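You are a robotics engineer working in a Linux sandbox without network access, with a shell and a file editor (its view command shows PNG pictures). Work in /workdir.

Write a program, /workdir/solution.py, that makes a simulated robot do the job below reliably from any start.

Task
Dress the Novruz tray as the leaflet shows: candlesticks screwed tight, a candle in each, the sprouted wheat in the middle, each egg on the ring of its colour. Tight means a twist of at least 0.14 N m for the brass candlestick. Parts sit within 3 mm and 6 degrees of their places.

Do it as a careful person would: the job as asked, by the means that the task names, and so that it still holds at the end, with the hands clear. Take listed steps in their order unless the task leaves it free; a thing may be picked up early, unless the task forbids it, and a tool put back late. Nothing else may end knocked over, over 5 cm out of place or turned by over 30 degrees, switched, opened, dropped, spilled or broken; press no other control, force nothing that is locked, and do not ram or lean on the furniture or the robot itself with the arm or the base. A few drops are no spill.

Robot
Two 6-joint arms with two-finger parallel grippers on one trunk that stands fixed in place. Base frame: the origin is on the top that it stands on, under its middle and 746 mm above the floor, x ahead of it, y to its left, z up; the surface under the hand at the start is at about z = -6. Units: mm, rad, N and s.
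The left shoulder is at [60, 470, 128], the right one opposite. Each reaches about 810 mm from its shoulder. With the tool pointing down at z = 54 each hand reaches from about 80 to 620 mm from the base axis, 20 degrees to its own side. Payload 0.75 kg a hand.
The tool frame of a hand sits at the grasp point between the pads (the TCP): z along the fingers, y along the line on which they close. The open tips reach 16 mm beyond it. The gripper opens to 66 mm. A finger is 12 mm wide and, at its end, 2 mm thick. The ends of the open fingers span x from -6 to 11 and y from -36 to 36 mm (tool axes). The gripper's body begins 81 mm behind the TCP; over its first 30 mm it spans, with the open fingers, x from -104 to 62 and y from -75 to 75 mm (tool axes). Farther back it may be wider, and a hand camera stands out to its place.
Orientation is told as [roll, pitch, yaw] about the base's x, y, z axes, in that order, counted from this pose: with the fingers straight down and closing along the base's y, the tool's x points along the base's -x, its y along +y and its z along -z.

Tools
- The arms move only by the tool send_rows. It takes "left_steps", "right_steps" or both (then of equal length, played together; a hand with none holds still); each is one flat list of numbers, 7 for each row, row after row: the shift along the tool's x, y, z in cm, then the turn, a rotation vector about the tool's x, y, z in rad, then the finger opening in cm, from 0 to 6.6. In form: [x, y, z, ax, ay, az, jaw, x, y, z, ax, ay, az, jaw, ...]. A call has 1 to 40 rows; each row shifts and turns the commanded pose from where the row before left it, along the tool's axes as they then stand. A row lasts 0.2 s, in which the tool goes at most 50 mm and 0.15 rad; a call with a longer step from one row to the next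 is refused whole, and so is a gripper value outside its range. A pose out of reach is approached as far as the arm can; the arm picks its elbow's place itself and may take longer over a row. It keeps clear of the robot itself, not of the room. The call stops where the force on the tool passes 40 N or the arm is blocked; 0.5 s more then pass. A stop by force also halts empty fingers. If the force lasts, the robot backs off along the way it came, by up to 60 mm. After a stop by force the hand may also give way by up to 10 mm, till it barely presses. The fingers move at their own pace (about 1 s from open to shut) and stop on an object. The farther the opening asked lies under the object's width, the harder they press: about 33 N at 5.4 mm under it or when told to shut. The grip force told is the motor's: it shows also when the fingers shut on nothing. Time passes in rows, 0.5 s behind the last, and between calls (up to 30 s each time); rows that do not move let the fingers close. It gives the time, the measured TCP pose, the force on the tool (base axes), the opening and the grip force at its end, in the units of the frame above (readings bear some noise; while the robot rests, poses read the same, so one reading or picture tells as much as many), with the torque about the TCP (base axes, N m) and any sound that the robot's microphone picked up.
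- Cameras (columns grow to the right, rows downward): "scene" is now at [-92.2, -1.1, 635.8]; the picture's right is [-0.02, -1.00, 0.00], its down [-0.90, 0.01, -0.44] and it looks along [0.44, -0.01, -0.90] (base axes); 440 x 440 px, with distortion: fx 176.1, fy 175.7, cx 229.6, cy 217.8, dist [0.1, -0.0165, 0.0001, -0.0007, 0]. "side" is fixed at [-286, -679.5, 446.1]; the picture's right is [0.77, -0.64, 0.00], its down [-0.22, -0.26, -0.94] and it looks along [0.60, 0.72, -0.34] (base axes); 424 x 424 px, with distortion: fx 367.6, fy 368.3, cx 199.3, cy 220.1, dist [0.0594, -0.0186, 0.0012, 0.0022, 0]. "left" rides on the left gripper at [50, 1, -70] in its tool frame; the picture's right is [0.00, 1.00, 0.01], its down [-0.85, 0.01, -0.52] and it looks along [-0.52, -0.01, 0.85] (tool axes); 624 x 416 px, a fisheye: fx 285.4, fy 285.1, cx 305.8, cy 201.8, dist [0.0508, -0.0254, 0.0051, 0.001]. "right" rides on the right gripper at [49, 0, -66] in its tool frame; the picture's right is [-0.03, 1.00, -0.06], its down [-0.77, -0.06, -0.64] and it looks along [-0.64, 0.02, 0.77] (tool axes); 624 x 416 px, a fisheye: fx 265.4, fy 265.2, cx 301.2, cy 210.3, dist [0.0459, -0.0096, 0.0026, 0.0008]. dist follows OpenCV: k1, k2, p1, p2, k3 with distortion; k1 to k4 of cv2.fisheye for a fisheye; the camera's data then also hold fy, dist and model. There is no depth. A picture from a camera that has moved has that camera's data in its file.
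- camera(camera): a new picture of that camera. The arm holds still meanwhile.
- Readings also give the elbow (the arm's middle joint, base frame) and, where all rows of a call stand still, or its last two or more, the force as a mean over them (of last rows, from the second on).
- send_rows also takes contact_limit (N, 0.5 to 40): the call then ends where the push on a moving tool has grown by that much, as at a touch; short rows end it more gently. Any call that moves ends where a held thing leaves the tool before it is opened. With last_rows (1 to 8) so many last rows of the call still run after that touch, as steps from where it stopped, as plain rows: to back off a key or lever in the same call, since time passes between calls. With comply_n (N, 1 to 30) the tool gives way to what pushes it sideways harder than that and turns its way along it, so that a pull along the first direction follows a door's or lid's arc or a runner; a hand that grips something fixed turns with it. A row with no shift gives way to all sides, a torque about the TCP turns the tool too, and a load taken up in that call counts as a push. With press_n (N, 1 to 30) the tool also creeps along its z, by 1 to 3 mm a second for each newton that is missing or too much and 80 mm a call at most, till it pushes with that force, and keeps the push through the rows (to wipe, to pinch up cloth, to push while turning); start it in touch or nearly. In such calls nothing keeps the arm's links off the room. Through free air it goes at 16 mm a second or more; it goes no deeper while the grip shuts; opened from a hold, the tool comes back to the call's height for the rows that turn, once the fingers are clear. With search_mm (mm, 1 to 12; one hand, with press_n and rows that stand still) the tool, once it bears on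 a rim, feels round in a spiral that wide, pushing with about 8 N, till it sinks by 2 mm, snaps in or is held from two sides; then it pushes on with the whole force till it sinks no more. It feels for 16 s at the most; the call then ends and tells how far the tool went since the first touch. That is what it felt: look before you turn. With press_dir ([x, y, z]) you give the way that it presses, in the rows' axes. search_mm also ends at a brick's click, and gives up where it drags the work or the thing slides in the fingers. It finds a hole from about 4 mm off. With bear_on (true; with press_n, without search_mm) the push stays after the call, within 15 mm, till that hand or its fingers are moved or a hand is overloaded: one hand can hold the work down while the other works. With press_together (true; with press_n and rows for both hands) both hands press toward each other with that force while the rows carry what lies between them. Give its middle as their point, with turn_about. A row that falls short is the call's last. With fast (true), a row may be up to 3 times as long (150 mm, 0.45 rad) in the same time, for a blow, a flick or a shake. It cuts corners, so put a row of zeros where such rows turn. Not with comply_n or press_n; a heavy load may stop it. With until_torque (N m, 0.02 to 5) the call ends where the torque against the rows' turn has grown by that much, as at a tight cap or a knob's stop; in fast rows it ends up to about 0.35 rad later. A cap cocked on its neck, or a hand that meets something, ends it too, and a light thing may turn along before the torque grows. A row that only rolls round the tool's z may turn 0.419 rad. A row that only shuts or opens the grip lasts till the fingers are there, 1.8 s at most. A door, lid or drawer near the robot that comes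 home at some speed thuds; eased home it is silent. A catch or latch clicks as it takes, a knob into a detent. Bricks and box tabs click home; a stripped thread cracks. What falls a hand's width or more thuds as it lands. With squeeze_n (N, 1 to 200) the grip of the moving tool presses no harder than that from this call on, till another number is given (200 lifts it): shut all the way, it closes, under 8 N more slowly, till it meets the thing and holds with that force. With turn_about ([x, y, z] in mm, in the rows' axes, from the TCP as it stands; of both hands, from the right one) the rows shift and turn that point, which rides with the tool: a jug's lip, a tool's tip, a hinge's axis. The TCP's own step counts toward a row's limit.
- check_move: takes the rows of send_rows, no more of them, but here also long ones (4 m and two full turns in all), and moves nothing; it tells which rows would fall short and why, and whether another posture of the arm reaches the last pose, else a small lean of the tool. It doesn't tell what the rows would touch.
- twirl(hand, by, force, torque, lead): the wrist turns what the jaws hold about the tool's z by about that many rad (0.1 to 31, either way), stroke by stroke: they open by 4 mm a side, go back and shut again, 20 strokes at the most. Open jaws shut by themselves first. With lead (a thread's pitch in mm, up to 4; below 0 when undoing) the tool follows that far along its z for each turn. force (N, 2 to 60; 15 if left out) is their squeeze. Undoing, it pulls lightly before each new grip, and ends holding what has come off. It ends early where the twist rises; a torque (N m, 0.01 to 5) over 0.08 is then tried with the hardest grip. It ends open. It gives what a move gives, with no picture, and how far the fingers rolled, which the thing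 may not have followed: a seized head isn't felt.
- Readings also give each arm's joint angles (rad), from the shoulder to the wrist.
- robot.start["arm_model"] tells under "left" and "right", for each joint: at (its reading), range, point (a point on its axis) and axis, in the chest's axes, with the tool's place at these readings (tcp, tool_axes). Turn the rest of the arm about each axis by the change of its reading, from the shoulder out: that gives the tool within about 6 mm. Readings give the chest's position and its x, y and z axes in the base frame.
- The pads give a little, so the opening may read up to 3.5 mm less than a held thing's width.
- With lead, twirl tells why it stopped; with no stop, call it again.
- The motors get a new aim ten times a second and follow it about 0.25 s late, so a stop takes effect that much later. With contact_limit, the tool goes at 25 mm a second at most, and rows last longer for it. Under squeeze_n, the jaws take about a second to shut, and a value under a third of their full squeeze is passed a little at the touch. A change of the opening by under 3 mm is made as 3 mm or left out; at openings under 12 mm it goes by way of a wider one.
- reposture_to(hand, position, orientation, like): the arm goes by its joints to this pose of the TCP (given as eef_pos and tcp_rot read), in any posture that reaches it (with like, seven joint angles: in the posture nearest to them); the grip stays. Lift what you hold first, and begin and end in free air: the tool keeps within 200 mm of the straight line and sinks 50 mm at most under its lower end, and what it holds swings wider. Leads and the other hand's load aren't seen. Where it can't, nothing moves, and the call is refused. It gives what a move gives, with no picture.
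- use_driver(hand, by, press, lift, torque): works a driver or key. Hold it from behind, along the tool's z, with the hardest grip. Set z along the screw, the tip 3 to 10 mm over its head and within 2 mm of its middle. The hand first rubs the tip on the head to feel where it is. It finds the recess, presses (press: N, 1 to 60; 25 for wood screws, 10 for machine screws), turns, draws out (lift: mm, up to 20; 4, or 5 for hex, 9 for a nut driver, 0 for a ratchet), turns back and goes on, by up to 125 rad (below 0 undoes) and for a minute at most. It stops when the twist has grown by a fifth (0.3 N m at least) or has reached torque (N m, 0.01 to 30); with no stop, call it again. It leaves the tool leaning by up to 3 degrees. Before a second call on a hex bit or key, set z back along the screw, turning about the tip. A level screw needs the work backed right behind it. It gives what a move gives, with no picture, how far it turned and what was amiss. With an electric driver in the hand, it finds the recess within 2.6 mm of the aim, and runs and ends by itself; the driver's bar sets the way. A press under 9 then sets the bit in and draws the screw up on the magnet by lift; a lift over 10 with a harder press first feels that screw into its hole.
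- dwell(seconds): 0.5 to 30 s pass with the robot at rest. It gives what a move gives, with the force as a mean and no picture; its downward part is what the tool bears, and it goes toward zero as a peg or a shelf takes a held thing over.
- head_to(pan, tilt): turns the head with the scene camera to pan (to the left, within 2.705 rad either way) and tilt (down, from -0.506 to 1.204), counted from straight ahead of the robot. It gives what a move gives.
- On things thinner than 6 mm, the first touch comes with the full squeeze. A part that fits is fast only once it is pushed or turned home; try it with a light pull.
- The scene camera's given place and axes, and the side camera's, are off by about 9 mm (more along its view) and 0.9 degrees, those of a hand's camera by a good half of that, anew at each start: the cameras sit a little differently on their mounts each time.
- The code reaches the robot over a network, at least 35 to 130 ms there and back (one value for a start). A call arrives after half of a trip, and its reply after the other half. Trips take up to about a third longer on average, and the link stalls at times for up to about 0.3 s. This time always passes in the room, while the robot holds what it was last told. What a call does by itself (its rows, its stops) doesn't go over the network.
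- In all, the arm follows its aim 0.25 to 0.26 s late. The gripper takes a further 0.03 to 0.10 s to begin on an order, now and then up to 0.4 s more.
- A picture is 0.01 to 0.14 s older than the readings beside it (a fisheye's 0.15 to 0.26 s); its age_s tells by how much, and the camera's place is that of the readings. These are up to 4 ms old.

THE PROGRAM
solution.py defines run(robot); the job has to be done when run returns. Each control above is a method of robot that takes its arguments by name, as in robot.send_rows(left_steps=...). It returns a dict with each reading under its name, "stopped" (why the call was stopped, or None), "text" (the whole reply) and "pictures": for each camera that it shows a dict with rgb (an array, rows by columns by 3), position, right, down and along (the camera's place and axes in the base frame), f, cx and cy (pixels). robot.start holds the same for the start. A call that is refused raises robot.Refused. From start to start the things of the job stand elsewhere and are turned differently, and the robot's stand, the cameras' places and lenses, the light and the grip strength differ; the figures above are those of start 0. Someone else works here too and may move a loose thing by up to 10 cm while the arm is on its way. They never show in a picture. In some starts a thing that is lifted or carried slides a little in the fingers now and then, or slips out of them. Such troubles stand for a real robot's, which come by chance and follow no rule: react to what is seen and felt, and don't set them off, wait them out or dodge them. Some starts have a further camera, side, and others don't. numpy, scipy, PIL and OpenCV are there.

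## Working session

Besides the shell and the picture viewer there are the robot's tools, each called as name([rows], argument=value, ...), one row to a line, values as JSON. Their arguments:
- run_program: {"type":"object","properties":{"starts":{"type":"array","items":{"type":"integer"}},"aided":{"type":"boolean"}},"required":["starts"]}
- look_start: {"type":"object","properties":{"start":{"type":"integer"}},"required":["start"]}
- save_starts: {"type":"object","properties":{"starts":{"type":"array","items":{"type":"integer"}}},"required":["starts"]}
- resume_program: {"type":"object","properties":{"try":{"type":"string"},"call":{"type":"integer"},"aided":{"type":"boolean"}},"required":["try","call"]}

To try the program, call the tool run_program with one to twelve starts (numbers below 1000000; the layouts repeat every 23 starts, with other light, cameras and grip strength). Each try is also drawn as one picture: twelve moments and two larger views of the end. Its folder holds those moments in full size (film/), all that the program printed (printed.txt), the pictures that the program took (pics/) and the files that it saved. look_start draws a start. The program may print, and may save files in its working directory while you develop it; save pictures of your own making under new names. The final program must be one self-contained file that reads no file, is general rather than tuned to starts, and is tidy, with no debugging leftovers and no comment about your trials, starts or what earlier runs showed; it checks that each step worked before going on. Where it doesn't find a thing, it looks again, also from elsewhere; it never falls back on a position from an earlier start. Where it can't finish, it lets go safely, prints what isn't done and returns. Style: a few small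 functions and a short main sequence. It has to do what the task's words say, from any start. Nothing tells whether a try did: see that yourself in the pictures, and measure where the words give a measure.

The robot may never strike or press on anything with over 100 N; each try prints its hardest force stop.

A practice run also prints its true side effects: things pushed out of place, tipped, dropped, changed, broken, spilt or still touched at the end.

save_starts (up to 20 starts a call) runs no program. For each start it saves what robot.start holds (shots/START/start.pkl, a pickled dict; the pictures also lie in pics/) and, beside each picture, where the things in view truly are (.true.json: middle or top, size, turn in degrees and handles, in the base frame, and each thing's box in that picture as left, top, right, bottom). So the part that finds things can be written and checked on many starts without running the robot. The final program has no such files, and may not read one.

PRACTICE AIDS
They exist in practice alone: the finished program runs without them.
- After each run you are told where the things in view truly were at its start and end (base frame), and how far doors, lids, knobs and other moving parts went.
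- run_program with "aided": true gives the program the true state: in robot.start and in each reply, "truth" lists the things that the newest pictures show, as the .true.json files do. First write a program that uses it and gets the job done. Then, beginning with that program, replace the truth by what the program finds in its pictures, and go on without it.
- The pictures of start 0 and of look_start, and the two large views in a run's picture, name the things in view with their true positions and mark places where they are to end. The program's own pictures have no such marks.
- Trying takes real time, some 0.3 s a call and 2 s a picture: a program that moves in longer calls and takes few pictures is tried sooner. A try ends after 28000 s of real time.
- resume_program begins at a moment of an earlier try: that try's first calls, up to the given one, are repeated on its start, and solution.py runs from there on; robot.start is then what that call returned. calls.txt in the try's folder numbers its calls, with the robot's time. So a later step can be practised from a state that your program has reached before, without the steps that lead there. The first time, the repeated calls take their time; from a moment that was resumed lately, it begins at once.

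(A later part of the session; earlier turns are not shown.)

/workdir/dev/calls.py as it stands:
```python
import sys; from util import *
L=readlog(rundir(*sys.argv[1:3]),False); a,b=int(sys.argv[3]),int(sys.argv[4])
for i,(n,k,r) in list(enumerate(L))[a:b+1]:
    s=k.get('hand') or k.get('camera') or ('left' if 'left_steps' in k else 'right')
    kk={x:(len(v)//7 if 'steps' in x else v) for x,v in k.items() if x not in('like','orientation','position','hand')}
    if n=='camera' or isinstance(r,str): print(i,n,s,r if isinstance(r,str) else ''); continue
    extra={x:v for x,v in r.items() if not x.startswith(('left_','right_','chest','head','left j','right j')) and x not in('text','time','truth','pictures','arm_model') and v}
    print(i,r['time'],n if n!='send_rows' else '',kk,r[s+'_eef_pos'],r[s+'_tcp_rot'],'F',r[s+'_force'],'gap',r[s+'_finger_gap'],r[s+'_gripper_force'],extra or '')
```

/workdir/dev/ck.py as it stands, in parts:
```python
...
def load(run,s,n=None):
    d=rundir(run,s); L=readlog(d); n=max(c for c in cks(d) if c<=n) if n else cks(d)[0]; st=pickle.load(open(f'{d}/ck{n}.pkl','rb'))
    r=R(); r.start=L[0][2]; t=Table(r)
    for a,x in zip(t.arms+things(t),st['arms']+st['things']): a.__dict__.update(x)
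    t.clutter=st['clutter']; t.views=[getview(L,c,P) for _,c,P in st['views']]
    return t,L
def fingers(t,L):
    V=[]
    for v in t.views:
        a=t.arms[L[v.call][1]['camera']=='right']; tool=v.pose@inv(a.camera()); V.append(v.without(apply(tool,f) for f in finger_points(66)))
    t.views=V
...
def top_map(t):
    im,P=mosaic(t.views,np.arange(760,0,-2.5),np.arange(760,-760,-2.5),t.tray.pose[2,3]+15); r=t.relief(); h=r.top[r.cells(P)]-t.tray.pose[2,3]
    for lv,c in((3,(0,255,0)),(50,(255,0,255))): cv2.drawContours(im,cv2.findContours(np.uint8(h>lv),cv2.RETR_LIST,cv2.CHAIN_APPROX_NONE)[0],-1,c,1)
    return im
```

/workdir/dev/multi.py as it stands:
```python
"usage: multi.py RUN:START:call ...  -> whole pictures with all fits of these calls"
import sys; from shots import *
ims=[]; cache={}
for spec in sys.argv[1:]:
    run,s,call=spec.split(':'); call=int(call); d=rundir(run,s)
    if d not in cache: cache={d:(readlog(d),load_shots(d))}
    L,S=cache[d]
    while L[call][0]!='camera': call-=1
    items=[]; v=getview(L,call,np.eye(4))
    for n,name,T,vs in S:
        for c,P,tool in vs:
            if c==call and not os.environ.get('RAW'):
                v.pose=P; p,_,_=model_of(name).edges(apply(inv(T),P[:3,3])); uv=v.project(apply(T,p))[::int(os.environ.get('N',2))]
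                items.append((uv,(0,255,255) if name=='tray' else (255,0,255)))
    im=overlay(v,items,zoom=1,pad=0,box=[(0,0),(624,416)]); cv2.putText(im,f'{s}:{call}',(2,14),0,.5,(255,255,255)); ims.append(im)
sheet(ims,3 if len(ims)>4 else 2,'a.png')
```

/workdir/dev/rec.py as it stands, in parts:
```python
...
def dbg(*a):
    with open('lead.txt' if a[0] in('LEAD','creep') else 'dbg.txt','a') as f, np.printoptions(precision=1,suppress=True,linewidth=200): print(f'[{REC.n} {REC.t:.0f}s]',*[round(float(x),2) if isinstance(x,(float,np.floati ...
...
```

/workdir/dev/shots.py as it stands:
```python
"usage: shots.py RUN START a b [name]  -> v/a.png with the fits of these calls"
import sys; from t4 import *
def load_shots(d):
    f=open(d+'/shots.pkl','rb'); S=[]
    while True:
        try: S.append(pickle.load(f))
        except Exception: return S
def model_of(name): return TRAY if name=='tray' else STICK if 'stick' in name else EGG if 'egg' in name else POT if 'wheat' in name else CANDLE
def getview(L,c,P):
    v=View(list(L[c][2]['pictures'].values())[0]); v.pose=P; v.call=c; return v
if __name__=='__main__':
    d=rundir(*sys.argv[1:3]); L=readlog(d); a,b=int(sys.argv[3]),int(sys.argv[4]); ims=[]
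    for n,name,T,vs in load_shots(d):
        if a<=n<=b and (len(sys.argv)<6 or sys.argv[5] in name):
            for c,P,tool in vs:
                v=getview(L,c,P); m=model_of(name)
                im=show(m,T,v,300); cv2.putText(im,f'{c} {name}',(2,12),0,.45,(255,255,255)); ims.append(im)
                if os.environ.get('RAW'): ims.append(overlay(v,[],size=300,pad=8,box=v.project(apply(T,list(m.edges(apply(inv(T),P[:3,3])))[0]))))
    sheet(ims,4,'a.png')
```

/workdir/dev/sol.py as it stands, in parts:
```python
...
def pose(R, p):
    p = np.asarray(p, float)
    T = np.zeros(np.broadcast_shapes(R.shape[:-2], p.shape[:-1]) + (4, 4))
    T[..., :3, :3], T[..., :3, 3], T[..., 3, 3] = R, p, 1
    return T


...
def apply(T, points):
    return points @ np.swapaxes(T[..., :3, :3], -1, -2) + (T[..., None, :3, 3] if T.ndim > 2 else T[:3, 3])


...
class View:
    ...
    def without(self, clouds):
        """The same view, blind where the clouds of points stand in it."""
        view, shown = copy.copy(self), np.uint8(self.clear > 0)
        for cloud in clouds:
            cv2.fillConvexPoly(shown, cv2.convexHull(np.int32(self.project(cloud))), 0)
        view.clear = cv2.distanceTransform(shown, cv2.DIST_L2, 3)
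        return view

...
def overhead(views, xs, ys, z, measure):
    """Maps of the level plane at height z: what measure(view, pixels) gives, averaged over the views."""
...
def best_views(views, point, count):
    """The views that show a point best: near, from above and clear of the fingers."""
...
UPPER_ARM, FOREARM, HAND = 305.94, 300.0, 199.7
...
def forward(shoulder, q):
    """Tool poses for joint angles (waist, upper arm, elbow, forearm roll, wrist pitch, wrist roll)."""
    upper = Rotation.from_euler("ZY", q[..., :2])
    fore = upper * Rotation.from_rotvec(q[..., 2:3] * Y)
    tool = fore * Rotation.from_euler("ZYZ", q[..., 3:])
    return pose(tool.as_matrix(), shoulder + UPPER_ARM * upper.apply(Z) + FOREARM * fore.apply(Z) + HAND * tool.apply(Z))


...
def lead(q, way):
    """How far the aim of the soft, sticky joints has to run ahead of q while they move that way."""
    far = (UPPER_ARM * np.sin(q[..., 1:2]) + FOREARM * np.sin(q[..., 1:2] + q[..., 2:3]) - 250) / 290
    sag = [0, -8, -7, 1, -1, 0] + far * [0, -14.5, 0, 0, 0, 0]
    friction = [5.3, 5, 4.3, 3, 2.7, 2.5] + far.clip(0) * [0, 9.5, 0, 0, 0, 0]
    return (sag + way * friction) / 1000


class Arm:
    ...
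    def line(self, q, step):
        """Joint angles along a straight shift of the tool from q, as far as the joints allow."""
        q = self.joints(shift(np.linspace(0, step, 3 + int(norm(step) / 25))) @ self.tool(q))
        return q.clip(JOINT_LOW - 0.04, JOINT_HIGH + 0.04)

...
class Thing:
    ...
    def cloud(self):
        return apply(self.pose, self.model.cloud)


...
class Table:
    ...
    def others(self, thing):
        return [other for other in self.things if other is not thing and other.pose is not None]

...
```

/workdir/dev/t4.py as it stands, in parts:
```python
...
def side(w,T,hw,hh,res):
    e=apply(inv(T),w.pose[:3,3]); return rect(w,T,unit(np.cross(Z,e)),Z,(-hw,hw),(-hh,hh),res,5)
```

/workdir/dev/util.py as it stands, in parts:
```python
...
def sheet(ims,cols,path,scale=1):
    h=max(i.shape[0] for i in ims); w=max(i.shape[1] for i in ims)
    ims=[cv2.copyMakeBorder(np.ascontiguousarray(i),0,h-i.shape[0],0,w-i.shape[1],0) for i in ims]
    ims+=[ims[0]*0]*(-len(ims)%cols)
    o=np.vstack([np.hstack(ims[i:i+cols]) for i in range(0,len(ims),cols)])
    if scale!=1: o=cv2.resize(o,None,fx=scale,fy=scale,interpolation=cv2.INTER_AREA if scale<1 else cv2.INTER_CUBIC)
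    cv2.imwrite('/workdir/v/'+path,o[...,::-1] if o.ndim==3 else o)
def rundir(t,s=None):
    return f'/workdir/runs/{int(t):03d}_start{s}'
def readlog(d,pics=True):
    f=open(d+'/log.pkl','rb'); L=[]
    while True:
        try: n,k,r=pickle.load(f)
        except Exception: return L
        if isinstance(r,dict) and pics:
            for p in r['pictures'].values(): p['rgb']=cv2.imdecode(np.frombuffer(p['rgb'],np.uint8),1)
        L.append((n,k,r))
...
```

View /workdir/v/a.png

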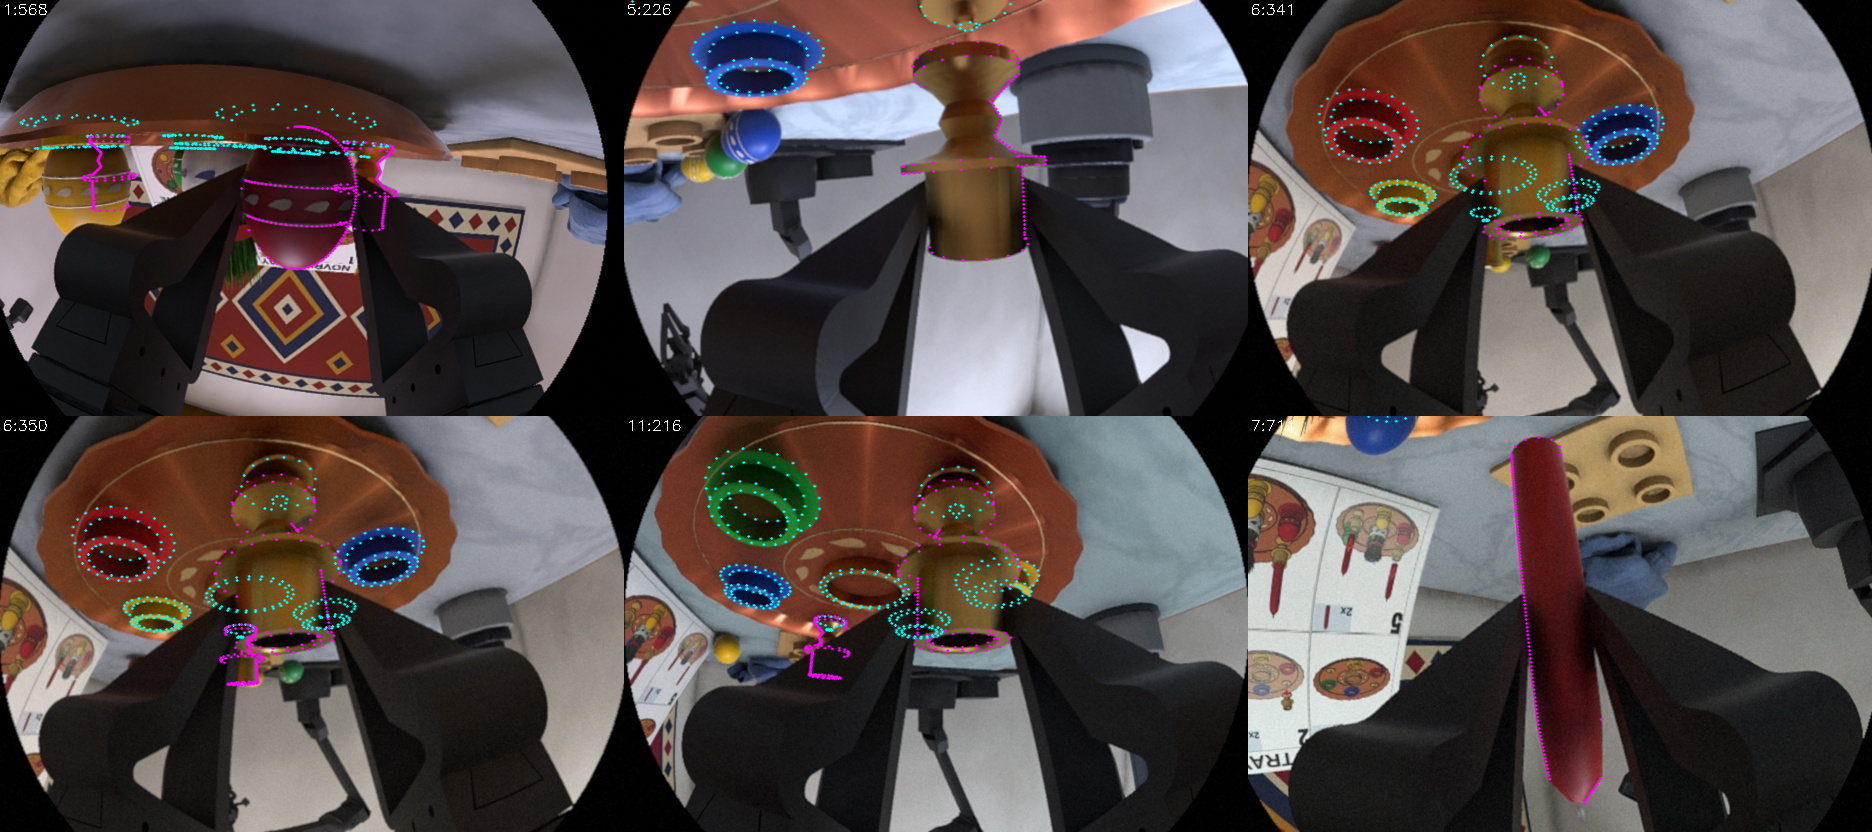

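```bash
cd /workdir/dev && cat > dl.sh <<'E'
#!/bin/bash
# dl.sh RUN START a b
awk -v a=$3 -v b=$4 '{n=substr($1,2)+0; if(n>=a&&n<=b)print}' /workdir/runs/$(printf %03d $1)_start$2/dbg.txt | cut -c1-170
E
chmod +x dl.sh; cat > t31.py <<'E'
from ck import *
t,L=load(19,11,200); S=[s for s in load_shots(rundir(19,11)) if s[0]==216 and s[1]=='tray'][0]; c,P,tool=S[3][0]; v=getview(L,c,P)
for th in t.others(None):
    print(th.name, apply(inv(P),th.pose[:3,3]).round(), (v.without([th.cloud()[::5]]).clear>0).mean().round(2))
E
python3 t31.py; ./dl.sh 19 5 762 786; python3 calls.py 19 5 768 785 | cut -c1-200; python3 multi.py 19:5:773 19:5:777 19:5:810 19:5:814
```

```text
green egg [-113.   97.  511.] 0.91
blue egg [-58.  34. 327.] 0.9
red egg [-149.   46.  332.] 0.9
yellow egg [-330.   42.  339.] 0.9
sprouted wheat [  10.  -99. -172.] 0.91
candle [ -5. -60. -93.] 0.0
candle [-31. -49. -64.] 0.91
candlestick [-108.   25.  251.] 0.9
candlestick [  83. -125. -150.] 0.91
[762 1403s] settle [0.3 2.  1. ] [-0.6  0.6 -6.   7.1  0.1  1.9]
[763 1404s] settle [1.7 1.1 1.6] [-1.4  0.5 -6.8  0.5  0.5  0.3]
[764 1405s] settle [1.7 1.1 1.6] [-1.4  0.5 -6.8  0.5  0.5  0.3]
[765 1406s] settle [1.2 0.5 1.2] [-0.7  0.7 -5.4 -0.9  2.5  1.8]
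[766 1408s] grip 0 20.0
[768 1410s] held [-2.5 -0.4 -4.6] 0.78 0.79 tilt 2.15 <err 0.6 1.6 3.1 tilt 1>
[768 1410s] carry 0.06 [ 1.1  0.8  0.8 -0.3  1.4  1. ]
[768 1410s] travel 0.6
[770 1414s] held [-0.1 -0.1  1.2] 1.07 0.7 tilt 1.36 <err -0.6 1.3 2.6 tilt 2>
[770 1414s] tray [-0.   0.8  0.2] 0.23
[770 1414s] by stick [ 0.4  1.5 -0.4] 0.66
[770 1414s]   rel [-0.   6.4 49.5] <true 0.0 5.4 46.2 tilt 2>
[771 1417s] settle [-0.6  8.7 14.6] [  2.7   0.3 -46.5  10.7  16.8  -4.4]
[772 1419s] settle [1.5 3.6 6.4] [  1.8   3.1 -24.5  -2.4   8.9  -4.7]
[773 1420s] settle [1.9 5.2 7.2] [  0.7   1.4 -23.9   1.    2.4  -5.9]
[774 1422s] settle [1.4 5.6 5.3] [ -0.7   2.3 -19.9   5.7  -2.2  -4.9]
[776 1425s] grip 0 20.0
[776 1425s] travel 0.6
[778 1430s] settle [3.  6.7 4.2] [  1.4   9.1 -30.6   8.8   7.4 -13.3]
[779 1431s] settle [1.9 3.8 2.7] [  1.7   4.9 -17.3   1.8   4.1  -5.8]
[780 1433s] settle [1.3 2.6 2.3] [ 1.6 -1.3 -6.6  0.3 -4.  -0.4]
[781 1434s] settle [-0.6  0.4  1.9] [ 1.9 -2.2 -3.1 -0.1  5.4 -1.3]
[784 1438s] grip 40.4 39.8
[785 1440s] SETBACK candle something holds the arm up
[785 1440s] CK
[785 1440s] travel 1.14
768 camera right 
769 1414.3  {'right_steps': 14} [340.4, 27.2, 166.4] [0.046, -0.333, 0.213] F [5.5, 10.2, 2.9] gap 20.0 19.0 
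770 camera right 
771 1416.8  {'right_steps': 7} [340.8, 28.8, 163.8] [0.059, -0.325, 0.213] F [1.6, 5.2, 3.5] gap 20.0 19.0 
772 1418.6  {'right_steps': 6} [342.5, 25.4, 155.5] [0.036, -0.325, 0.221] F [1.6, 5.2, 2.4] gap 20.0 18.5 
773 1420.2  {'right_steps': 5} [342.9, 26.4, 156.4] [0.044, -0.327, 0.22] F [2.6, 6.9, 2.4] gap 20.0 19.0 
774 1421.8  {'right_steps': 5} [342.8, 26.6, 154.5] [0.047, -0.323, 0.218] F [4.5, 10.0, 2.9] gap 20.0 18.8 
775 1423.3  {'right_steps': 5} [344.3, 25.5, 157.2] [0.043, -0.328, 0.211] F [2.4, 6.2, 1.9] gap 20.0 19.3 
776 1424.6  {'right_steps': 3, 'squeeze_n': 20} [344.4, 25.2, 157.0] [0.042, -0.328, 0.211] F [2.8, 7.1, 1.7] gap 20.0 18.5 
777 1427.8  {'right_steps': 13} [388.7, -175.0, 113.2] [0.028, -0.269, -0.868] F [0.8, 0.3, 3.5] gap 20.0 19.1 
778 1429.8  {'right_steps': 7} [388.6, -174.6, 109.4] [0.033, -0.267, -0.866] F [6.2, 8.1, 1.5] gap 20.0 18.7 
779 1431.4  {'right_steps': 5} [387.5, -177.5, 107.8] [0.03, -0.274, -0.869] F [8.0, 8.7, 1.0] gap 20.0 19.0 
780 1432.8  {'right_steps': 4} [386.8, -178.6, 107.5] [0.035, -0.274, -0.873] F [8.3, 8.7, 0.9] gap 20.0 18.7 
781 1434.0  {'right_steps': 3} [385.0, -180.8, 107.0] [0.023, -0.277, -0.871] F [3.7, 6.1, -0.7] gap 20.0 18.8 
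782 1436.3  {'right_steps': 8} [386.4, -180.9, 80.0] [0.019, -0.274, -0.874] F [0.8, -0.4, 3.9] gap 20.0 18.4 
783 1437.1  {'right_steps': 1} [385.5, -181.2, 79.8] [0.014, -0.274, -0.874] F [-1.7, -1.3, -0.2] gap 20.0 19.4 
784 1438.5  {'right_steps': 3, 'squeeze_n': 200} [385.3, -181.0, 79.7] [0.014, -0.272, -0.874] F [-4.6, -4.9, 0.0] gap 39.8 0.0 
785 1440.5  {'right_steps': 7} [384.3, -181.4, 106.5] [0.005, -0.271, -0.878] F [-0.1, 1.0, -6.1] gap 39.8 0.1 
```

View /workdir/v/a.png

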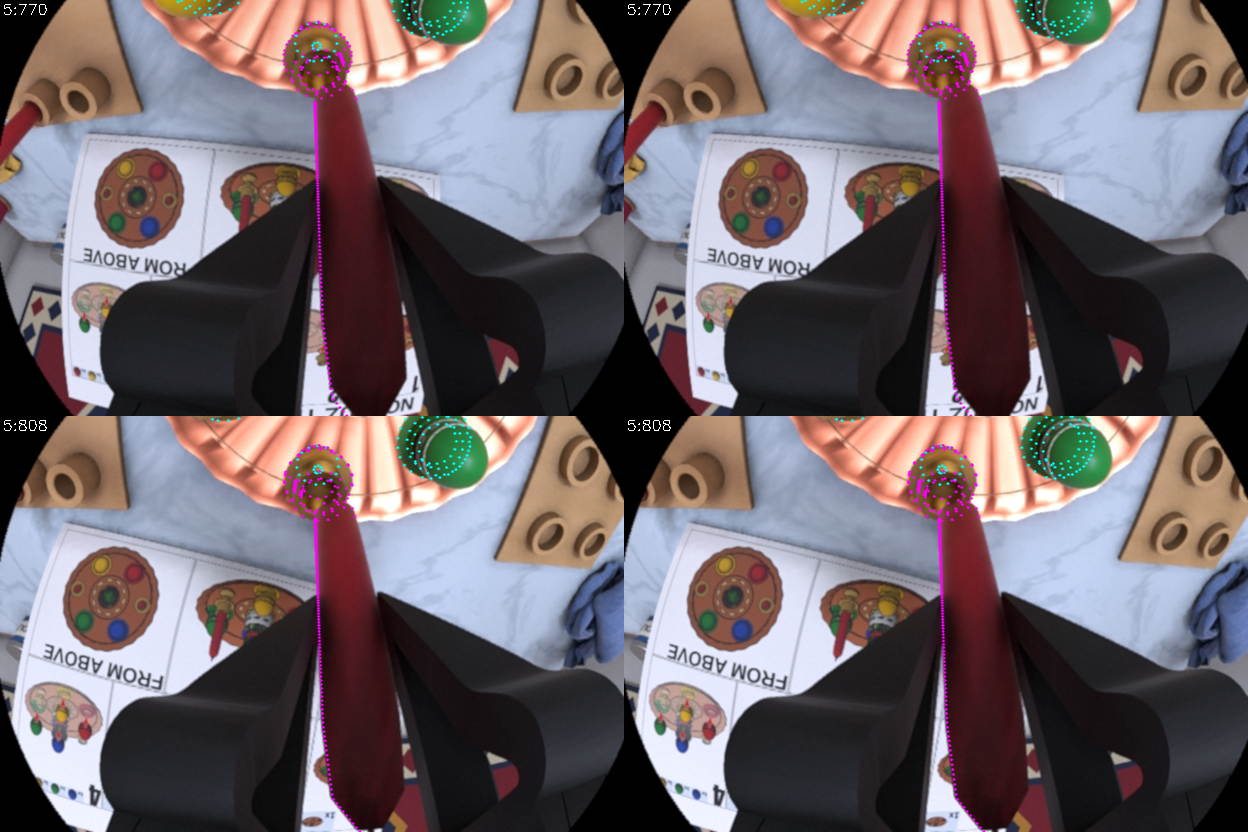

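```bash
cd /workdir/dev && cat > t32.py <<'E'
import sys,glob,numpy as np
from sol import *
np.set_printoptions(precision=1,suppress=True,linewidth=200)
def data(d,side):
    R=[]
    for l in open(d+'/lead.txt'):
        p=l.split()
        if p[2]=='LEAD' and p[3]==side: R.append([int(p[0][1:]),float(p[1][:-2])]+list(map(float,p[4:])))
    return np.array(R)
if __name__=='__main__':
  for d in sorted(glob.glob('../runs/01[6-9]_start*')):
    for side in('left','right'):
        R=data(d,side)
        if len(R)<40: continue
        q,lag,way=R[:,3:9]/1000,R[:,9:15],R[:,21:27]
        res=lag-lead(q,way)*1000
        ok=(abs(way).min(1)>0)
        print(d[8:],side[0],len(R),'extra friction',np.median((res*way)[ok],0),'p90',np.percentile(abs(res[ok]),90,axis=0))
E
python3 t32.py
```

```text
Traceback (most recent call last):
  File "/workdir/dev/t32.py", line 13, in <module>
    R=data(d,side)
  File "/workdir/dev/t32.py", line 6, in data
    for l in open(d+'/lead.txt'):
             ~~~~^^^^^^^^^^^^^^^
FileNotFoundError: [Errno 2] No such file or directory: '../runs/016_start15/lead.txt'
```

```bash
cd /workdir/dev && sed -i "s#01\[6-9\]#01[7-9]#" t32.py && python3 t32.py
```

```text
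017_start15 l 326 extra friction [6.5 1.9 6.2 3.9 1.9 9.1] p90 [17.6 12.4 19.  19.3 14.9 26.3]
017_start15 r 481 extra friction [ 0.3 -0.1  4.2  1.1  0.8  2. ] p90 [ 6.  12.  12.8 10.   9.4  9.4]
018_start0 l 162 extra friction [1.2 0.4 5.2 1.5 0.9 2.4] p90 [ 5.  10.  15.5 12.4  8.8 11.7]
018_start0 r 231 extra friction [-0.2  0.8  3.5  0.5 -1.1  2.8] p90 [ 4.4  8.6 13.8  9.5  8.9  8.8]
018_start15 l 206 extra friction [ 1.1 -1.5  7.   1.3 -0.4  4.2] p90 [ 6.8 12.9 14.7 11.6 11.7 12.1]
018_start15 r 206 extra friction [0.5 2.3 1.3 1.2 0.1 1.2] p90 [ 9.  10.4 16.2  9.2  8.   9.2]
018_start19 l 238 extra friction [ 0.7 -1.6 15.4  0.  -0.9  5.2] p90 [ 7.6 26.7 46.   7.8 18.6 15.5]
018_start19 r 176 extra friction [-0.3 -1.   3.1  0.9 -0.1  2.7] p90 [ 4.1 11.7 16.8 11.1  9.1  9.6]
018_start22 l 235 extra friction [-1.1  1.1  0.4 -0.3 -3.8  1. ] p90 [ 7.6 10.3 18.9  7.5 12.1 11. ]
018_start22 r 192 extra friction [ 0.1 -0.6  1.6  0.  -1.7  4. ] p90 [ 4.  10.5 10.8  6.5 12.6 10. ]
018_start4 l 209 extra friction [ 0.3 -1.2  5.   1.6 -0.3  3.3] p90 [ 5.6  6.7  9.2  8.2  5.9 10.9]
018_start4 r 216 extra friction [ 0.7  0.6  2.8  0.1 -0.6  1.6] p90 [ 4.5 10.5 13.4  8.3  7.8  9.4]
018_start9 l 173 extra friction [ 0.3  1.   5.8  1.1 -0.2  3.9] p90 [11.5 18.7 28.1 14.7 24.1 11.3]
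018_start9 r 225 extra friction [ 0.4  0.5  2.  -0.8  0.4  0.9] p90 [ 4.8  7.3 10.6  9.   7.8  8.5]
019_start1 l 226 extra friction [ 1.6 -2.7  8.8  1.2  0.5  4.4] p90 [ 5.3 11.7 14.4  9.1  8.1 13.6]
019_start1 r 155 extra friction [-0.1  0.3  1.5 -0.1  1.5  2.6] p90 [ 6.1 14.  20.7  8.3 10.3 10.1]
019_start11 l 184 extra friction [-1.2  1.6  2.2  1.7 -1.7  3.1] p90 [ 5.5  5.9  9.8  9.5  8.2 10.9]
019_start11 r 232 extra friction [-1.   1.2  0.3  0.6 -1.   2.5] p90 [ 4.   7.5 11.4 10.6 13.3 15.9]
019_start2 l 227 extra friction [-0.2 -3.2  5.5  1.   0.7  3.1] p90 [ 4.3 12.3 13.6 10.2 10.  10.4]
019_start2 r 257 extra friction [-0.7 -0.1  3.2  0.8 -1.1  2. ] p90 [ 5.5  7.3 12.6  8.3  8.   9.7]
019_start3 l 227 extra friction [-0.2  2.1  2.7  1.1 -0.1  2.8] p90 [ 5.3  8.5  8.8  8.8  7.2 11. ]
019_start3 r 200 extra friction [ 0.8  3.7 -0.6  0.6  0.2  1.7] p90 [13.7 12.9 19.7  9.4 10.7 10.2]
019_start5 l 211 extra friction [-1.   0.2  3.8 -0.2 -0.2  0.4] p90 [4.  6.9 9.4 7.  6.4 7.9]
019_start5 r 287 extra friction [ 2.5 -0.7 14.2  0.5  1.3  5.2] p90 [ 9.8 19.3 42.5 11.5 19.7 17.5]
019_start6 l 89 extra friction [-2.   0.6  3.9 -0.5  0.   3.8] p90 [ 6.  10.1 14.1  5.6  7.5 13.1]
019_start6 r 250 extra friction [-0.4 -1.4  1.7  0.8 -2.5  1.4] p90 [ 7.6 14.   9.3  8.4 10.3  8.7]
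019_start7 l 244 extra friction [-1.3  0.   3.5  0.6 -0.9  2.5] p90 [ 6.4 10.7 19.3  6.1 10.8  8.5]
019_start7 r 233 extra friction [-0.1 -0.4  6.7 -0.2 -0.6  2. ] p90 [ 7.5 16.7 20.9  6.8 10.8  9.6]
019_start8 l 210 extra friction [-0.3  1.9  2.6  2.7  2.6  4.6] p90 [ 6.8 10.4 12.6 17.5 12.8 18.5]
019_start8 r 305 extra friction [ 0.1  1.6  2.   0.7 -0.6  1.7] p90 [ 7.8 14.1 14.   9.4  9.1 10.5]
```

```bash
cd /workdir/dev && cat > t33.py <<'E'
from t32 import *
from util import sheet
ims=[]
for d,side in(('019_start5','right'),('018_start19','left'),('018_start9','left'),('019_start11','right')):
    R=data('../runs/'+d,side); q,lag,way=R[:,3:9]/1000,R[:,9:15],R[:,21:27]
    T=forward(np.zeros(3),q); hand=np.hypot(T[:,0,3],T[:,1,3])-UPPER_ARM*np.sin(q[:,1])-FOREARM*np.sin(q[:,1]+q[:,2])
    l3=FOREARM*np.sin(q[:,1]+q[:,2])+0.35*hand; l2=l3+1.5*UPPER_ARM*np.sin(q[:,1])
    for j,x,(lo,hi) in((1,l2,(-200,900)),(2,l3,(0,400)),(2,R[:,1],(0,1700)),(4,hand,(-200,200))):
        im=np.full((300,420,3),255,np.uint8); cv2.line(im,(0,120),(420,120),(0,0,0)); cv2.line(im,(0,220),(420,220),(200,200,200))
        for xx,yy,w,n in zip(x,lag[:,j],way[:,j],R[:,2]):
            cv2.circle(im,(int((xx-lo)/(hi-lo)*420),int(120-2*yy)),2 if n>9 else 1,{1:(255,0,0),-1:(0,0,255),0:(0,160,0)}[w],-1)
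        cv2.putText(im,f'{d} {side} j{j}',(2,12),0,.45,(0,0,0)); ims.append(im)
sheet(ims,4,'a.png')
E
python3 t33.py
```

```text
(no output)
```

View /workdir/v/a.png

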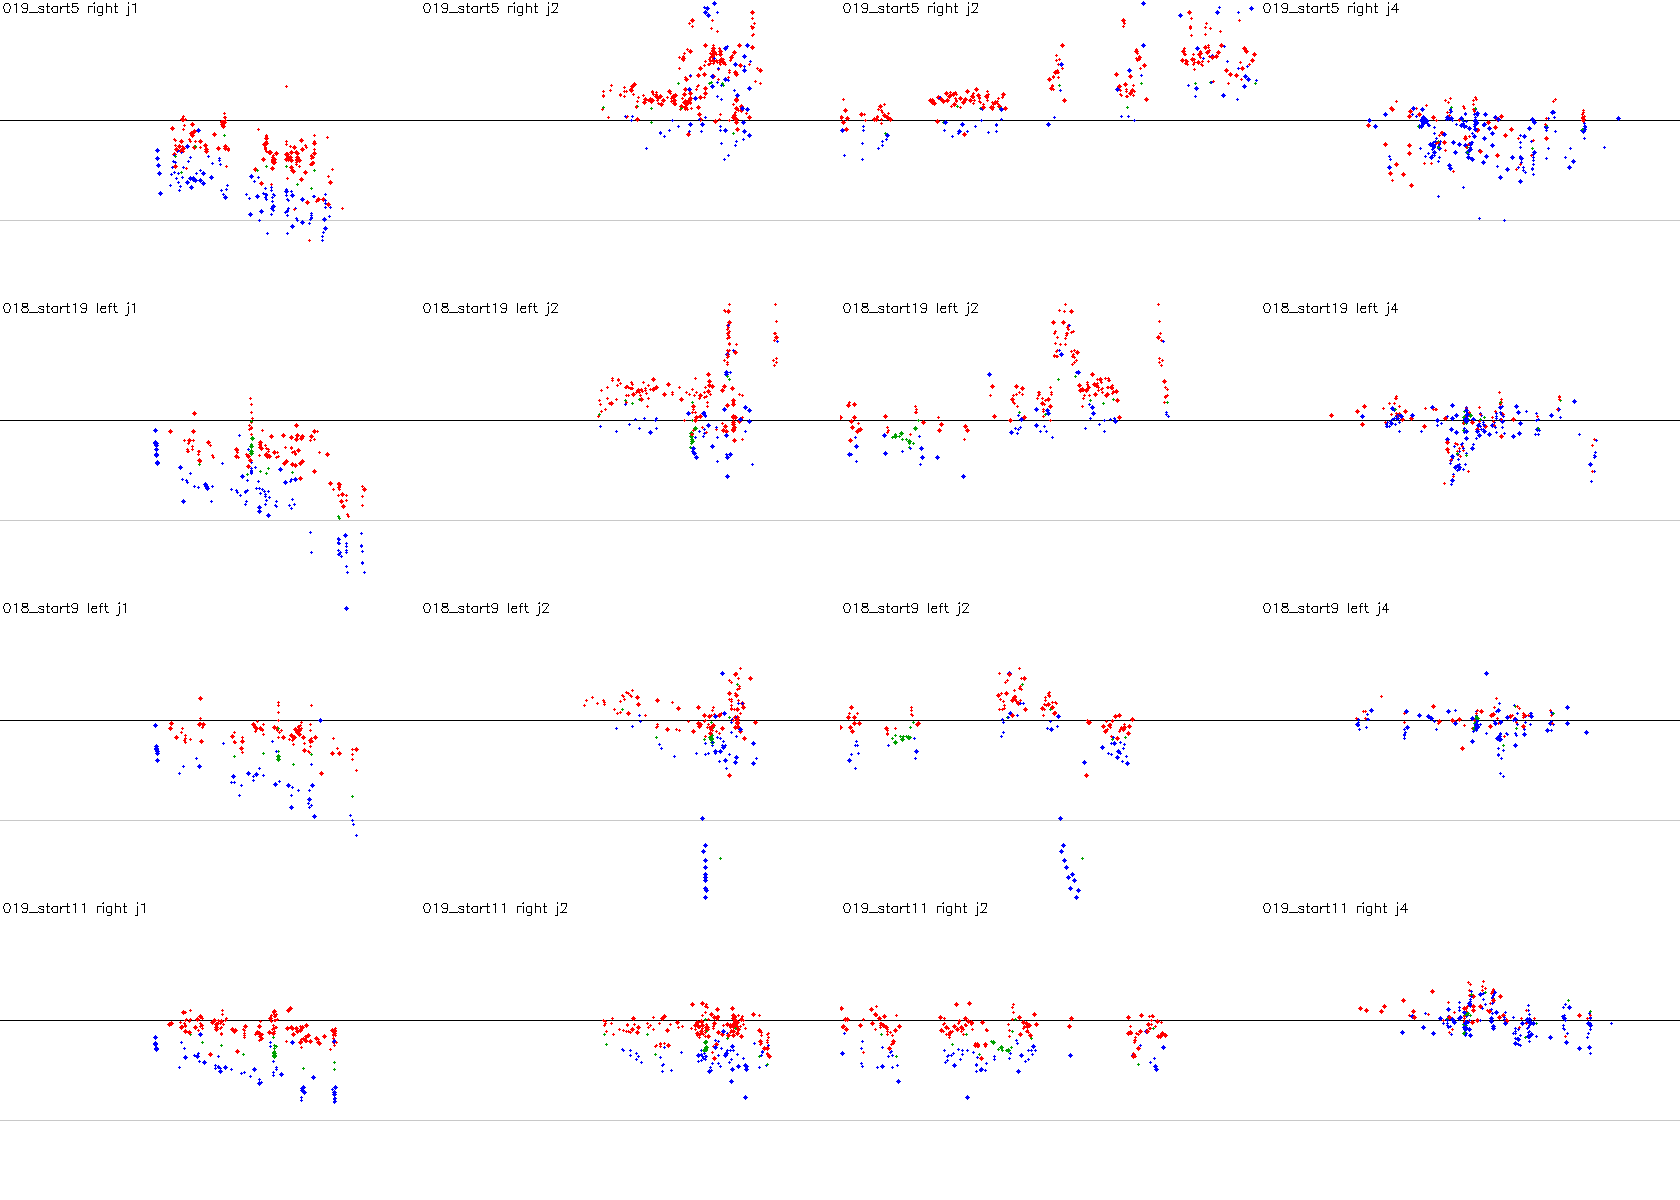

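```bash
cd /workdir/dev && cat > t34.py <<'E'
from util import *
for run,s in((19,5),(18,19),(19,11)):
    L=readlog(rundir(run,s),False); print(run,s)
    for i,(n,k,r) in enumerate(L):
        if n=='reposture_to':
            h=k['hand']; print(i,r if isinstance(r,str) else (r['time'],np.round(k['position'],1),r[h+'_eef_pos'],np.round(k['orientation'],3),r[h+'_tcp_rot'],r['stopped']))
        elif isinstance(r,dict) and n=='send_rows':
            ex={x:v for x,v in r.items() if not x.startswith(('left_','right_','chest','head','left j','right j')) and x not in('text','time','truth','pictures','arm_model','stopped') and v}
            if ex: print('  ',i,r['time'],str(ex)[:230])
E
python3 t34.py
```

```text
19 5
3 (7.7, array([ 274.1, -222.6,  225.9]), [273.9, -222.1, 223.6], array([ 0.832, -0.052,  0.51 ]), [0.827, -0.047, 0.515], None)
21 (35.4, array([278.9, 253.9, 214.5]), [279.6, 255.6, 213.7], array([-0.803,  0.017, -0.492]), [-0.799, 0.019, -0.491], None)
   158 320.4 {'stopped in row 15 (left hand)': 'the torque grew by the amount asked; the commanded pose is now the measured one'}
   167 340.3 {'stopped in row 22 (left hand)': 'the torque grew by the amount asked; the commanded pose is now the measured one'}
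172 (347.6, array([245.4,  20.4, 231.8]), [247.3, 19.9, 225.5], array([0.023, 0.249, 1.047]), [0.032, 0.239, 1.058], None)
   381 796.7 {'stopped in row 32 (left hand)': 'the torque grew by the amount asked; the commanded pose is now the measured one'}
   391 818.6 {'stopped in row 21 (left hand)': 'the torque grew by the amount asked; the commanded pose is now the measured one'}
396 (825.9, array([236. ,  27.5, 233.2]), [235.6, 29.5, 222.4], array([-0.056,  0.243,  1.036]), [-0.033, 0.229, 1.043], None)
18 19
3 (7.3, array([ 318.4, -250. ,  233.3]), [319.4, -251.5, 229.2], array([ 0.884, -0.153,  0.323]), [0.882, -0.14, 0.325], None)
20 (33.7, array([325.3, 311.8, 213.7]), [326.4, 313.7, 212.5], array([-0.814, -0.003, -0.241]), [-0.813, 0.002, -0.236], None)
   138 296.0 {'stopped in row 21 (left hand)': 'the torque grew by the amount asked; the commanded pose is now the measured one'}
   148 317.8 {'stopped in row 19 (left hand)': 'the torque grew by the amount asked; the commanded pose is now the measured one'}
153 (324.9, array([307.4, 119.9, 206.3]), [303.9, 121.8, 196.3], array([-0.078,  0.314,  1.575]), [-0.063, 0.297, 1.58], None)
   251 567.8 {'stopped in row 22 (right hand)': 'the torque grew by the amount asked; the commanded pose is now the measured one'}
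   262 592.6 {'stopped in row 22 (right hand)': 'the torque grew by the amount asked; the commanded pose is now the measured one'}
275 (627.7, array([ 362.8, -388. ,  147.1]), [363.1, -389.5, 145.3], array([-0.057,  0.148,  0.004]), [-0.054, 0.154, 0.0], None)
19 11
3 (7.2, array([ 309.8, -255.4,  221.7]), [309.9, -255.5, 219.5], array([ 0.833, -0.053,  0.37 ]), [0.827, -0.045, 0.375], None)
19 (33.7, array([306.3, 258.3, 215.4]), [306.9, 260.5, 212.9], array([-0.829, -0.032, -0.375]), [-0.826, -0.026, -0.368], None)
   169 356.4 {'stopped in row 4 (left hand)': 'the torque grew by the amount asked; the commanded pose is now the measured one'}
   179 380.9 {'stopped in row 37 (left hand)': 'the torque grew by the amount asked; the commanded pose is now the measured one'}
184 (388.6, array([299. ,  55.3, 220.6]), [300.7, 55.5, 210.5], array([-0.117,  0.292,  0.981]), [-0.096, 0.283, 0.993], None)
   339 692.1 {'stopped in row 3 (right hand)': 'the torque grew by the amount asked; the commanded pose is now the measured one'}
   349 711.6 {'stopped in row 20 (right hand)': 'the torque grew by the amount asked; the commanded pose is now the measured one'}
354 (718.9, array([253.8, -28.7, 215.9]), [254.6, -30.2, 206.5], array([-0.046,  0.353, -2.643]), [-0.028, 0.339, -2.637], None)
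   410 812.7 {'left hand out of reach, approached as far as the arm can': "row 4 (row 4: the arm would meet the robot's body; short by 3.0 mm and 0.0 rad)"}
415 (820.4, array([251.3,  25.6, 212.5]), [248.5, 28.1, 202.8], array([-0.038,  0.331,  2.597]), [-0.054, 0.314, 2.59], None)
```

```bash
cd /workdir/dev && ./dl.sh 19 6 70 104 | cut -c1-260; python3 calls.py 19 6 80 104 | cut -c1-250; cat > t35.py <<'E'
from ck import *
import sys
t,L=load(*map(int,sys.argv[1:])); fingers(t,L); im=top_map(t); sheet([cv2.resize(im,None,fx=2,fy=2)],1,'a.png')
E
python3 t35.py 19 6; python3 jumps.py 19 | cut -c1-900
```

```text
[71 89s] travel 0.0
[74 92s] travel 0.0
[77 95s] travel 0.0
[80 97s] egg stand 0.91 [275.7 274.5   7.3]
[80 97s] candle board 0.66 [ 331.1 -295.4    7.3]
[80 97s] survey green egg [([143.0, 344.0, 23.0], 0.87), ([220.0, 38.0, 25.0], 0.18), ([217.0, 393.0, 26.0], 0.0)] <err -4.2 -1.3 2.0 tilt 101>
[80 97s] survey blue egg [([350.0, 149.0, 22.0], 0.9), ([224.0, -77.0, 27.0], 0.19), ([217.0, 393.0, 26.0], 0.0)] <err -2.7 -0.8 1.5 tilt 101>
[80 97s] survey red egg [([437.0, 291.0, 21.0], 0.81), ([377.0, -42.0, 45.0], 0.3), ([382.0, -66.0, 26.0], 0.27)] <err -3.0 1.6 0.2 tilt 101>
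[80 97s] survey yellow egg [([218.0, 395.0, 22.0], 0.89), ([509.0, -490.0, 16.0], 0.32), ([380.0, -504.0, 18.0], 0.3)] <err -3.7 -0.6 1.7 tilt 101>
[80 97s] survey sprouted wheat [([150.0, 343.0, 58.0], 0.2), ([109.0, 361.0, 29.0], 0.17), ([172.0, 363.0, 25.0], 0.16)] 
[80 97s] survey candle [([395.0, -305.0, 75.0], 0.68), ([400.0, -241.0, 74.0], 0.67), ([200.0, -104.0, 18.0], 0.04)] <err 0.9 -0.5 0.5 tilt 0>
[80 97s] survey candle [([400.0, -241.0, 74.0], 0.67), ([200.0, -104.0, 18.0], 0.04), ([182.0, -77.0, 10.0], 0.03)] <err 1.0 -0.4 -0.9 tilt 0>
[80 97s] survey candlestick [([242.0, -331.0, 28.0], 0.58), ([425.0, -357.0, 30.0], 0.53), ([368.0, -538.0, 31.0], 0.29)] <err 1.8 -0.9 -0.5 tilt 81>
[80 97s] survey candlestick [([425.0, -357.0, 30.0], 0.53), ([368.0, -538.0, 31.0], 0.29), ([421.0, -385.0, 29.0], 0.22)] <err 0.9 -0.4 1.0 tilt 81>
[80 97s] leaflet 0.77 <?>
[80 97s] CK
[80 97s] travel 0.7
[82 131s] travel 0.0
[85 133s] inspect candlestick [ 241.9 -330.8   27.6] 82.18 0.4 <err 7.6 6.5 -1.1 tilt 79>
[85 133s] travel 0.0
[88 140s] travel 0.0
[90 143s] inspect candlestick [ 236.6 -337.2   28.3] 79.61 0.58 <err 1.4 -0.9 -0.4 tilt 78>
[90 143s] plan candlestick right lean -36.0 pick 0.14 total 0.25 to 0 0.0
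[90 143s] travel 2.89
[92 149s] hover [-1.1  0.9  1.2] 0.7 0.68 <err 0.3 0.0 0.8 tilt 78>
[93 151s] settle [-1.5  1.3 -0.6] [ 4.7 -0.3 -0.7  4.9 -2.8  1.2]
[94 153s] settle [-0.2  0.4  0.7] [-1.1 -4.7 -1.   3.5 -0.1 -8.6]
[95 154s] settle [ 1.6  0.1 -0.4] [-4.5  5.1 -2.3 -4.9 -1.1  7.8]
[96 156s] settle [-1.   0.7 -1.4] [ 3.3  5.8 -1.3  2.6 -2.5  2.8]
[97 157s] grip 0 30.0
[99 159s] held [-0.2 -0.1  0.2] 0.32 0.61 tilt 79.66 <err 0.6 -0.5 0.3 tilt 79>
[99 159s] carry 0.12 [ 1.   0.8  1.1  0.5  0.8 -0.9]
[99 159s] travel 1.2
[101 163s] grip 0 0.0
[103 166s] grip 44.18 44.1
[104 167s] SETBACK candlestick stopped in row 7 (right hand): the held thing left the tool; the commanded pose is now the measured one
[104 167s] CK
[104 167s] travel 0.0
80 camera right 
81 130.8  {'right_steps': 14} [270.8, -296.2, 119.8] [0.072, 0.33, 1.054] F [6.6, 6.0, 1.0] gap 66.1 0.1 
82 camera right 
83 133.4  {'right_steps': 9} [219.2, -268.0, 107.3] [-0.405, 0.543, 1.334] F [0.3, -1.4, 14.6] gap 66.1 0.4 
84 camera right 
85 camera right 
86 139.8  {'right_steps': 10} [268.2, -309.8, 122.0] [0.145, 0.206, 1.075] F [-0.4, 1.3, -4.0] gap 66.1 0.1 
87 camera right 
88 camera right 
89 142.7  {'right_steps': 10} [214.8, -268.0, 102.4] [-0.382, 0.553, 1.349] F [-0.4, -1.1, 3.7] gap 66.1 0.0 
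90 camera right 
91 149.4  {'right_steps': 11} [211.7, -324.6, 63.1] [0.005, 0.723, 2.33] F [0.6, 1.0, 4.2] gap 44.1 0.0 
92 camera right 
93 151.4  {'right_steps': 5} [210.4, -323.8, 55.1] [0.007, 0.719, 2.318] F [-0.4, 0.8, 3.6] gap 44.1 0.2 
94 153.0  {'right_steps': 5} [211.8, -324.6, 43.6] [0.01, 0.721, 2.32] F [-0.7, 2.4, 4.2] gap 44.1 0.0 
95 154.4  {'right_steps': 4} [213.7, -324.9, 35.6] [0.0, 0.73, 2.304] F [-0.2, 1.7, 3.8] gap 44.1 0.2 
96 155.6  {'right_steps': 3} [211.2, -324.3, 34.7] [0.009, 0.726, 2.316] F [3.0, 4.2, -3.5] gap 44.1 0.1 
97 157.2  {'right_steps': 3, 'squeeze_n': 200} [210.5, -324.3, 34.9] [0.009, 0.724, 2.318] F [3.2, 6.2, 0.5] gap 30.0 32.8 
98 158.8  {'right_steps': 5} [208.6, -326.6, 71.8] [0.012, 0.724, 2.325] F [2.1, -0.2, -8.0] gap 30.0 33.0 
99 camera right 
100 161.7  {'right_steps': 16} [226.5, -134.4, 113.8] [-0.203, 0.169, 2.054] F [-0.9, -3.3, -0.8] gap 0.0 26.0 {'stopped': 'stopped in row 7 (right hand): the held thing left the tool; the commanded pose is now the measured one', 'stopped in row 7 (r
101 162.9  {'right_steps': 3, 'squeeze_n': 200} [226.5, -134.4, 113.8] [-0.203, 0.169, 2.054] F [-0.6, -3.0, -1.5] gap 0.0 25.6 
102 163.7  {'right_steps': 1} [226.7, -134.0, 114.3] [-0.203, 0.168, 2.054] F [0.4, 0.6, -5.7] gap 0.0 25.9 
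103 165.5  {'right_steps': 3, 'squeeze_n': 200} [226.7, -134.0, 114.3] [-0.203, 0.168, 2.054] F [0.1, -0.1, -4.7] gap 44.1 0.0 
104 167.3  {'right_steps': 6} [220.9, -136.5, 147.0] [-0.207, 0.161, 2.052] F [1.0, 0.4, -4.5] gap 44.1 0.0 
1
2 red-egg@91-92:[7, 2, 0],101>85° gre-egg@736-737:[1, 0, -1],5>0°
3 red-egg@626-627:[0, 0, 0],3>0°
5 red-candle@821-822:[-259, 44, -9],90>90° red-candle@822-823:[-21, 3, 0],90>90°
6 pot-wheat@82-83:[-15, 17, 6],0>21° bra-candlestick@82-83:[-4, -4, 0],81>79° bra-candlestick@82-83:[101, 32, -8],81>79° bra-candlestick@83-84:[9, 8, 0],79>80° bra-candlestick@84-85:[-2, -2, 0],79>79° bra-candlestick@84-85:[8, 10, 0],80>80° pot-wheat@85-86:[17, -14, -6],21>0° bra-candlestick@85-86:[19, 34, -1],80>84° pot-wheat@88-89:[-8, 16, 6],0>18° pot-wheat@90-91:[10, -14, -6],18>0° bra-candlestick@100-101:[-3, -7, 0],80>78° pot-wheat@113-114:[2, -16, 4],0>11° pot-wheat@116-117:[21, -20, 1],10>39° pot-wheat@119-120:[-57, -409, -41],39>99°
7 red-candle@239-240:[-4, 1, 0],0>4° red-candle@246-247:[3, -2, 0],3>0° red-candle@256-257:[-5, 1, 0],0>5° red-candle@262-263:[4, -2, 0],5>0°
8 red-egg@410-411:[0, 5, 0],104>99° red-egg@411-412:[-6, 13, -1],99>101° red-candle@769-770:[2, 2, 0],0>2° red-candle@818-819:[-4, -2, 0],4>0°
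11 bra-candlestick@259-259:[9, -461, -12],0>80° bra-candlestick@251-260:[-2, -5, 0],0>0°
```

View /workdir/v/a.png

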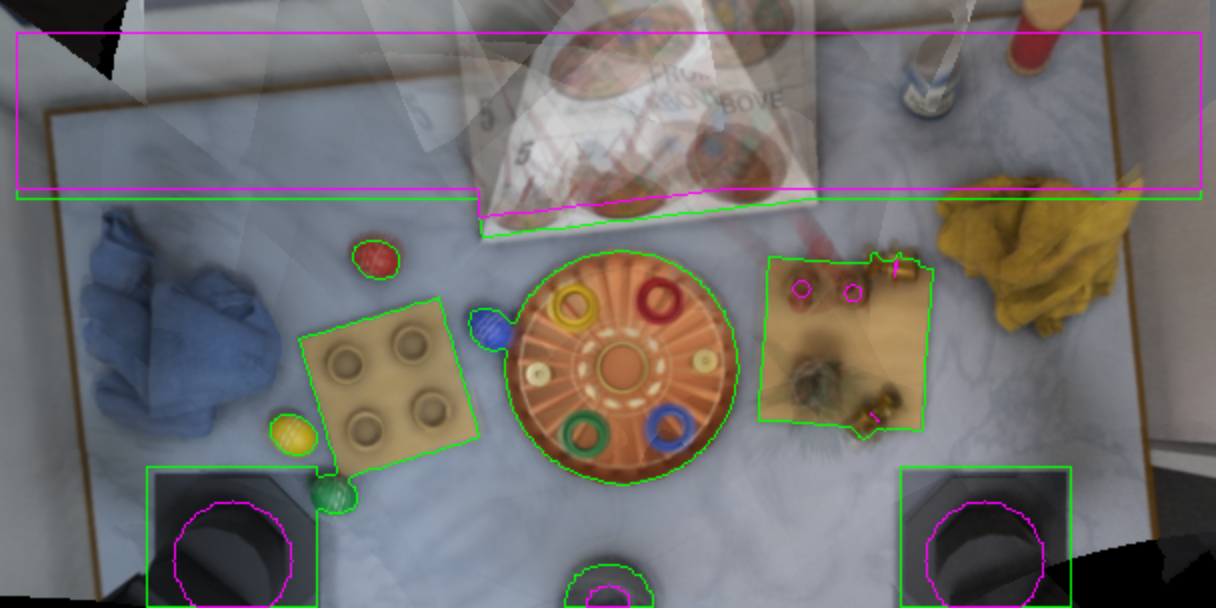

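```bash
cd /workdir/dev && cat ../runs/019_start6/printed.txt | head; cat > t36.py <<'E'
from ck import *
t,L=load(19,6); fingers(t,L)
xs, ys, z = np.arange(170, 720, 3.0), np.arange(-740, 740, 3.0), t.tray.pose[2, 3]
m=overhead(t.views,xs,ys,z+15,covered); print(np.isnan(m).mean())
V=best_views(t.views,np.array([280,-260,60]),5)
sheet([v.rgb for v in V]+[cv2.resize(np.uint8(np.dstack([np.nan_to_num(m)[::-1,::-1]*255]*3)),(624,416))],3,'a.png')
E
python3 t36.py
```

```text
0.0
```

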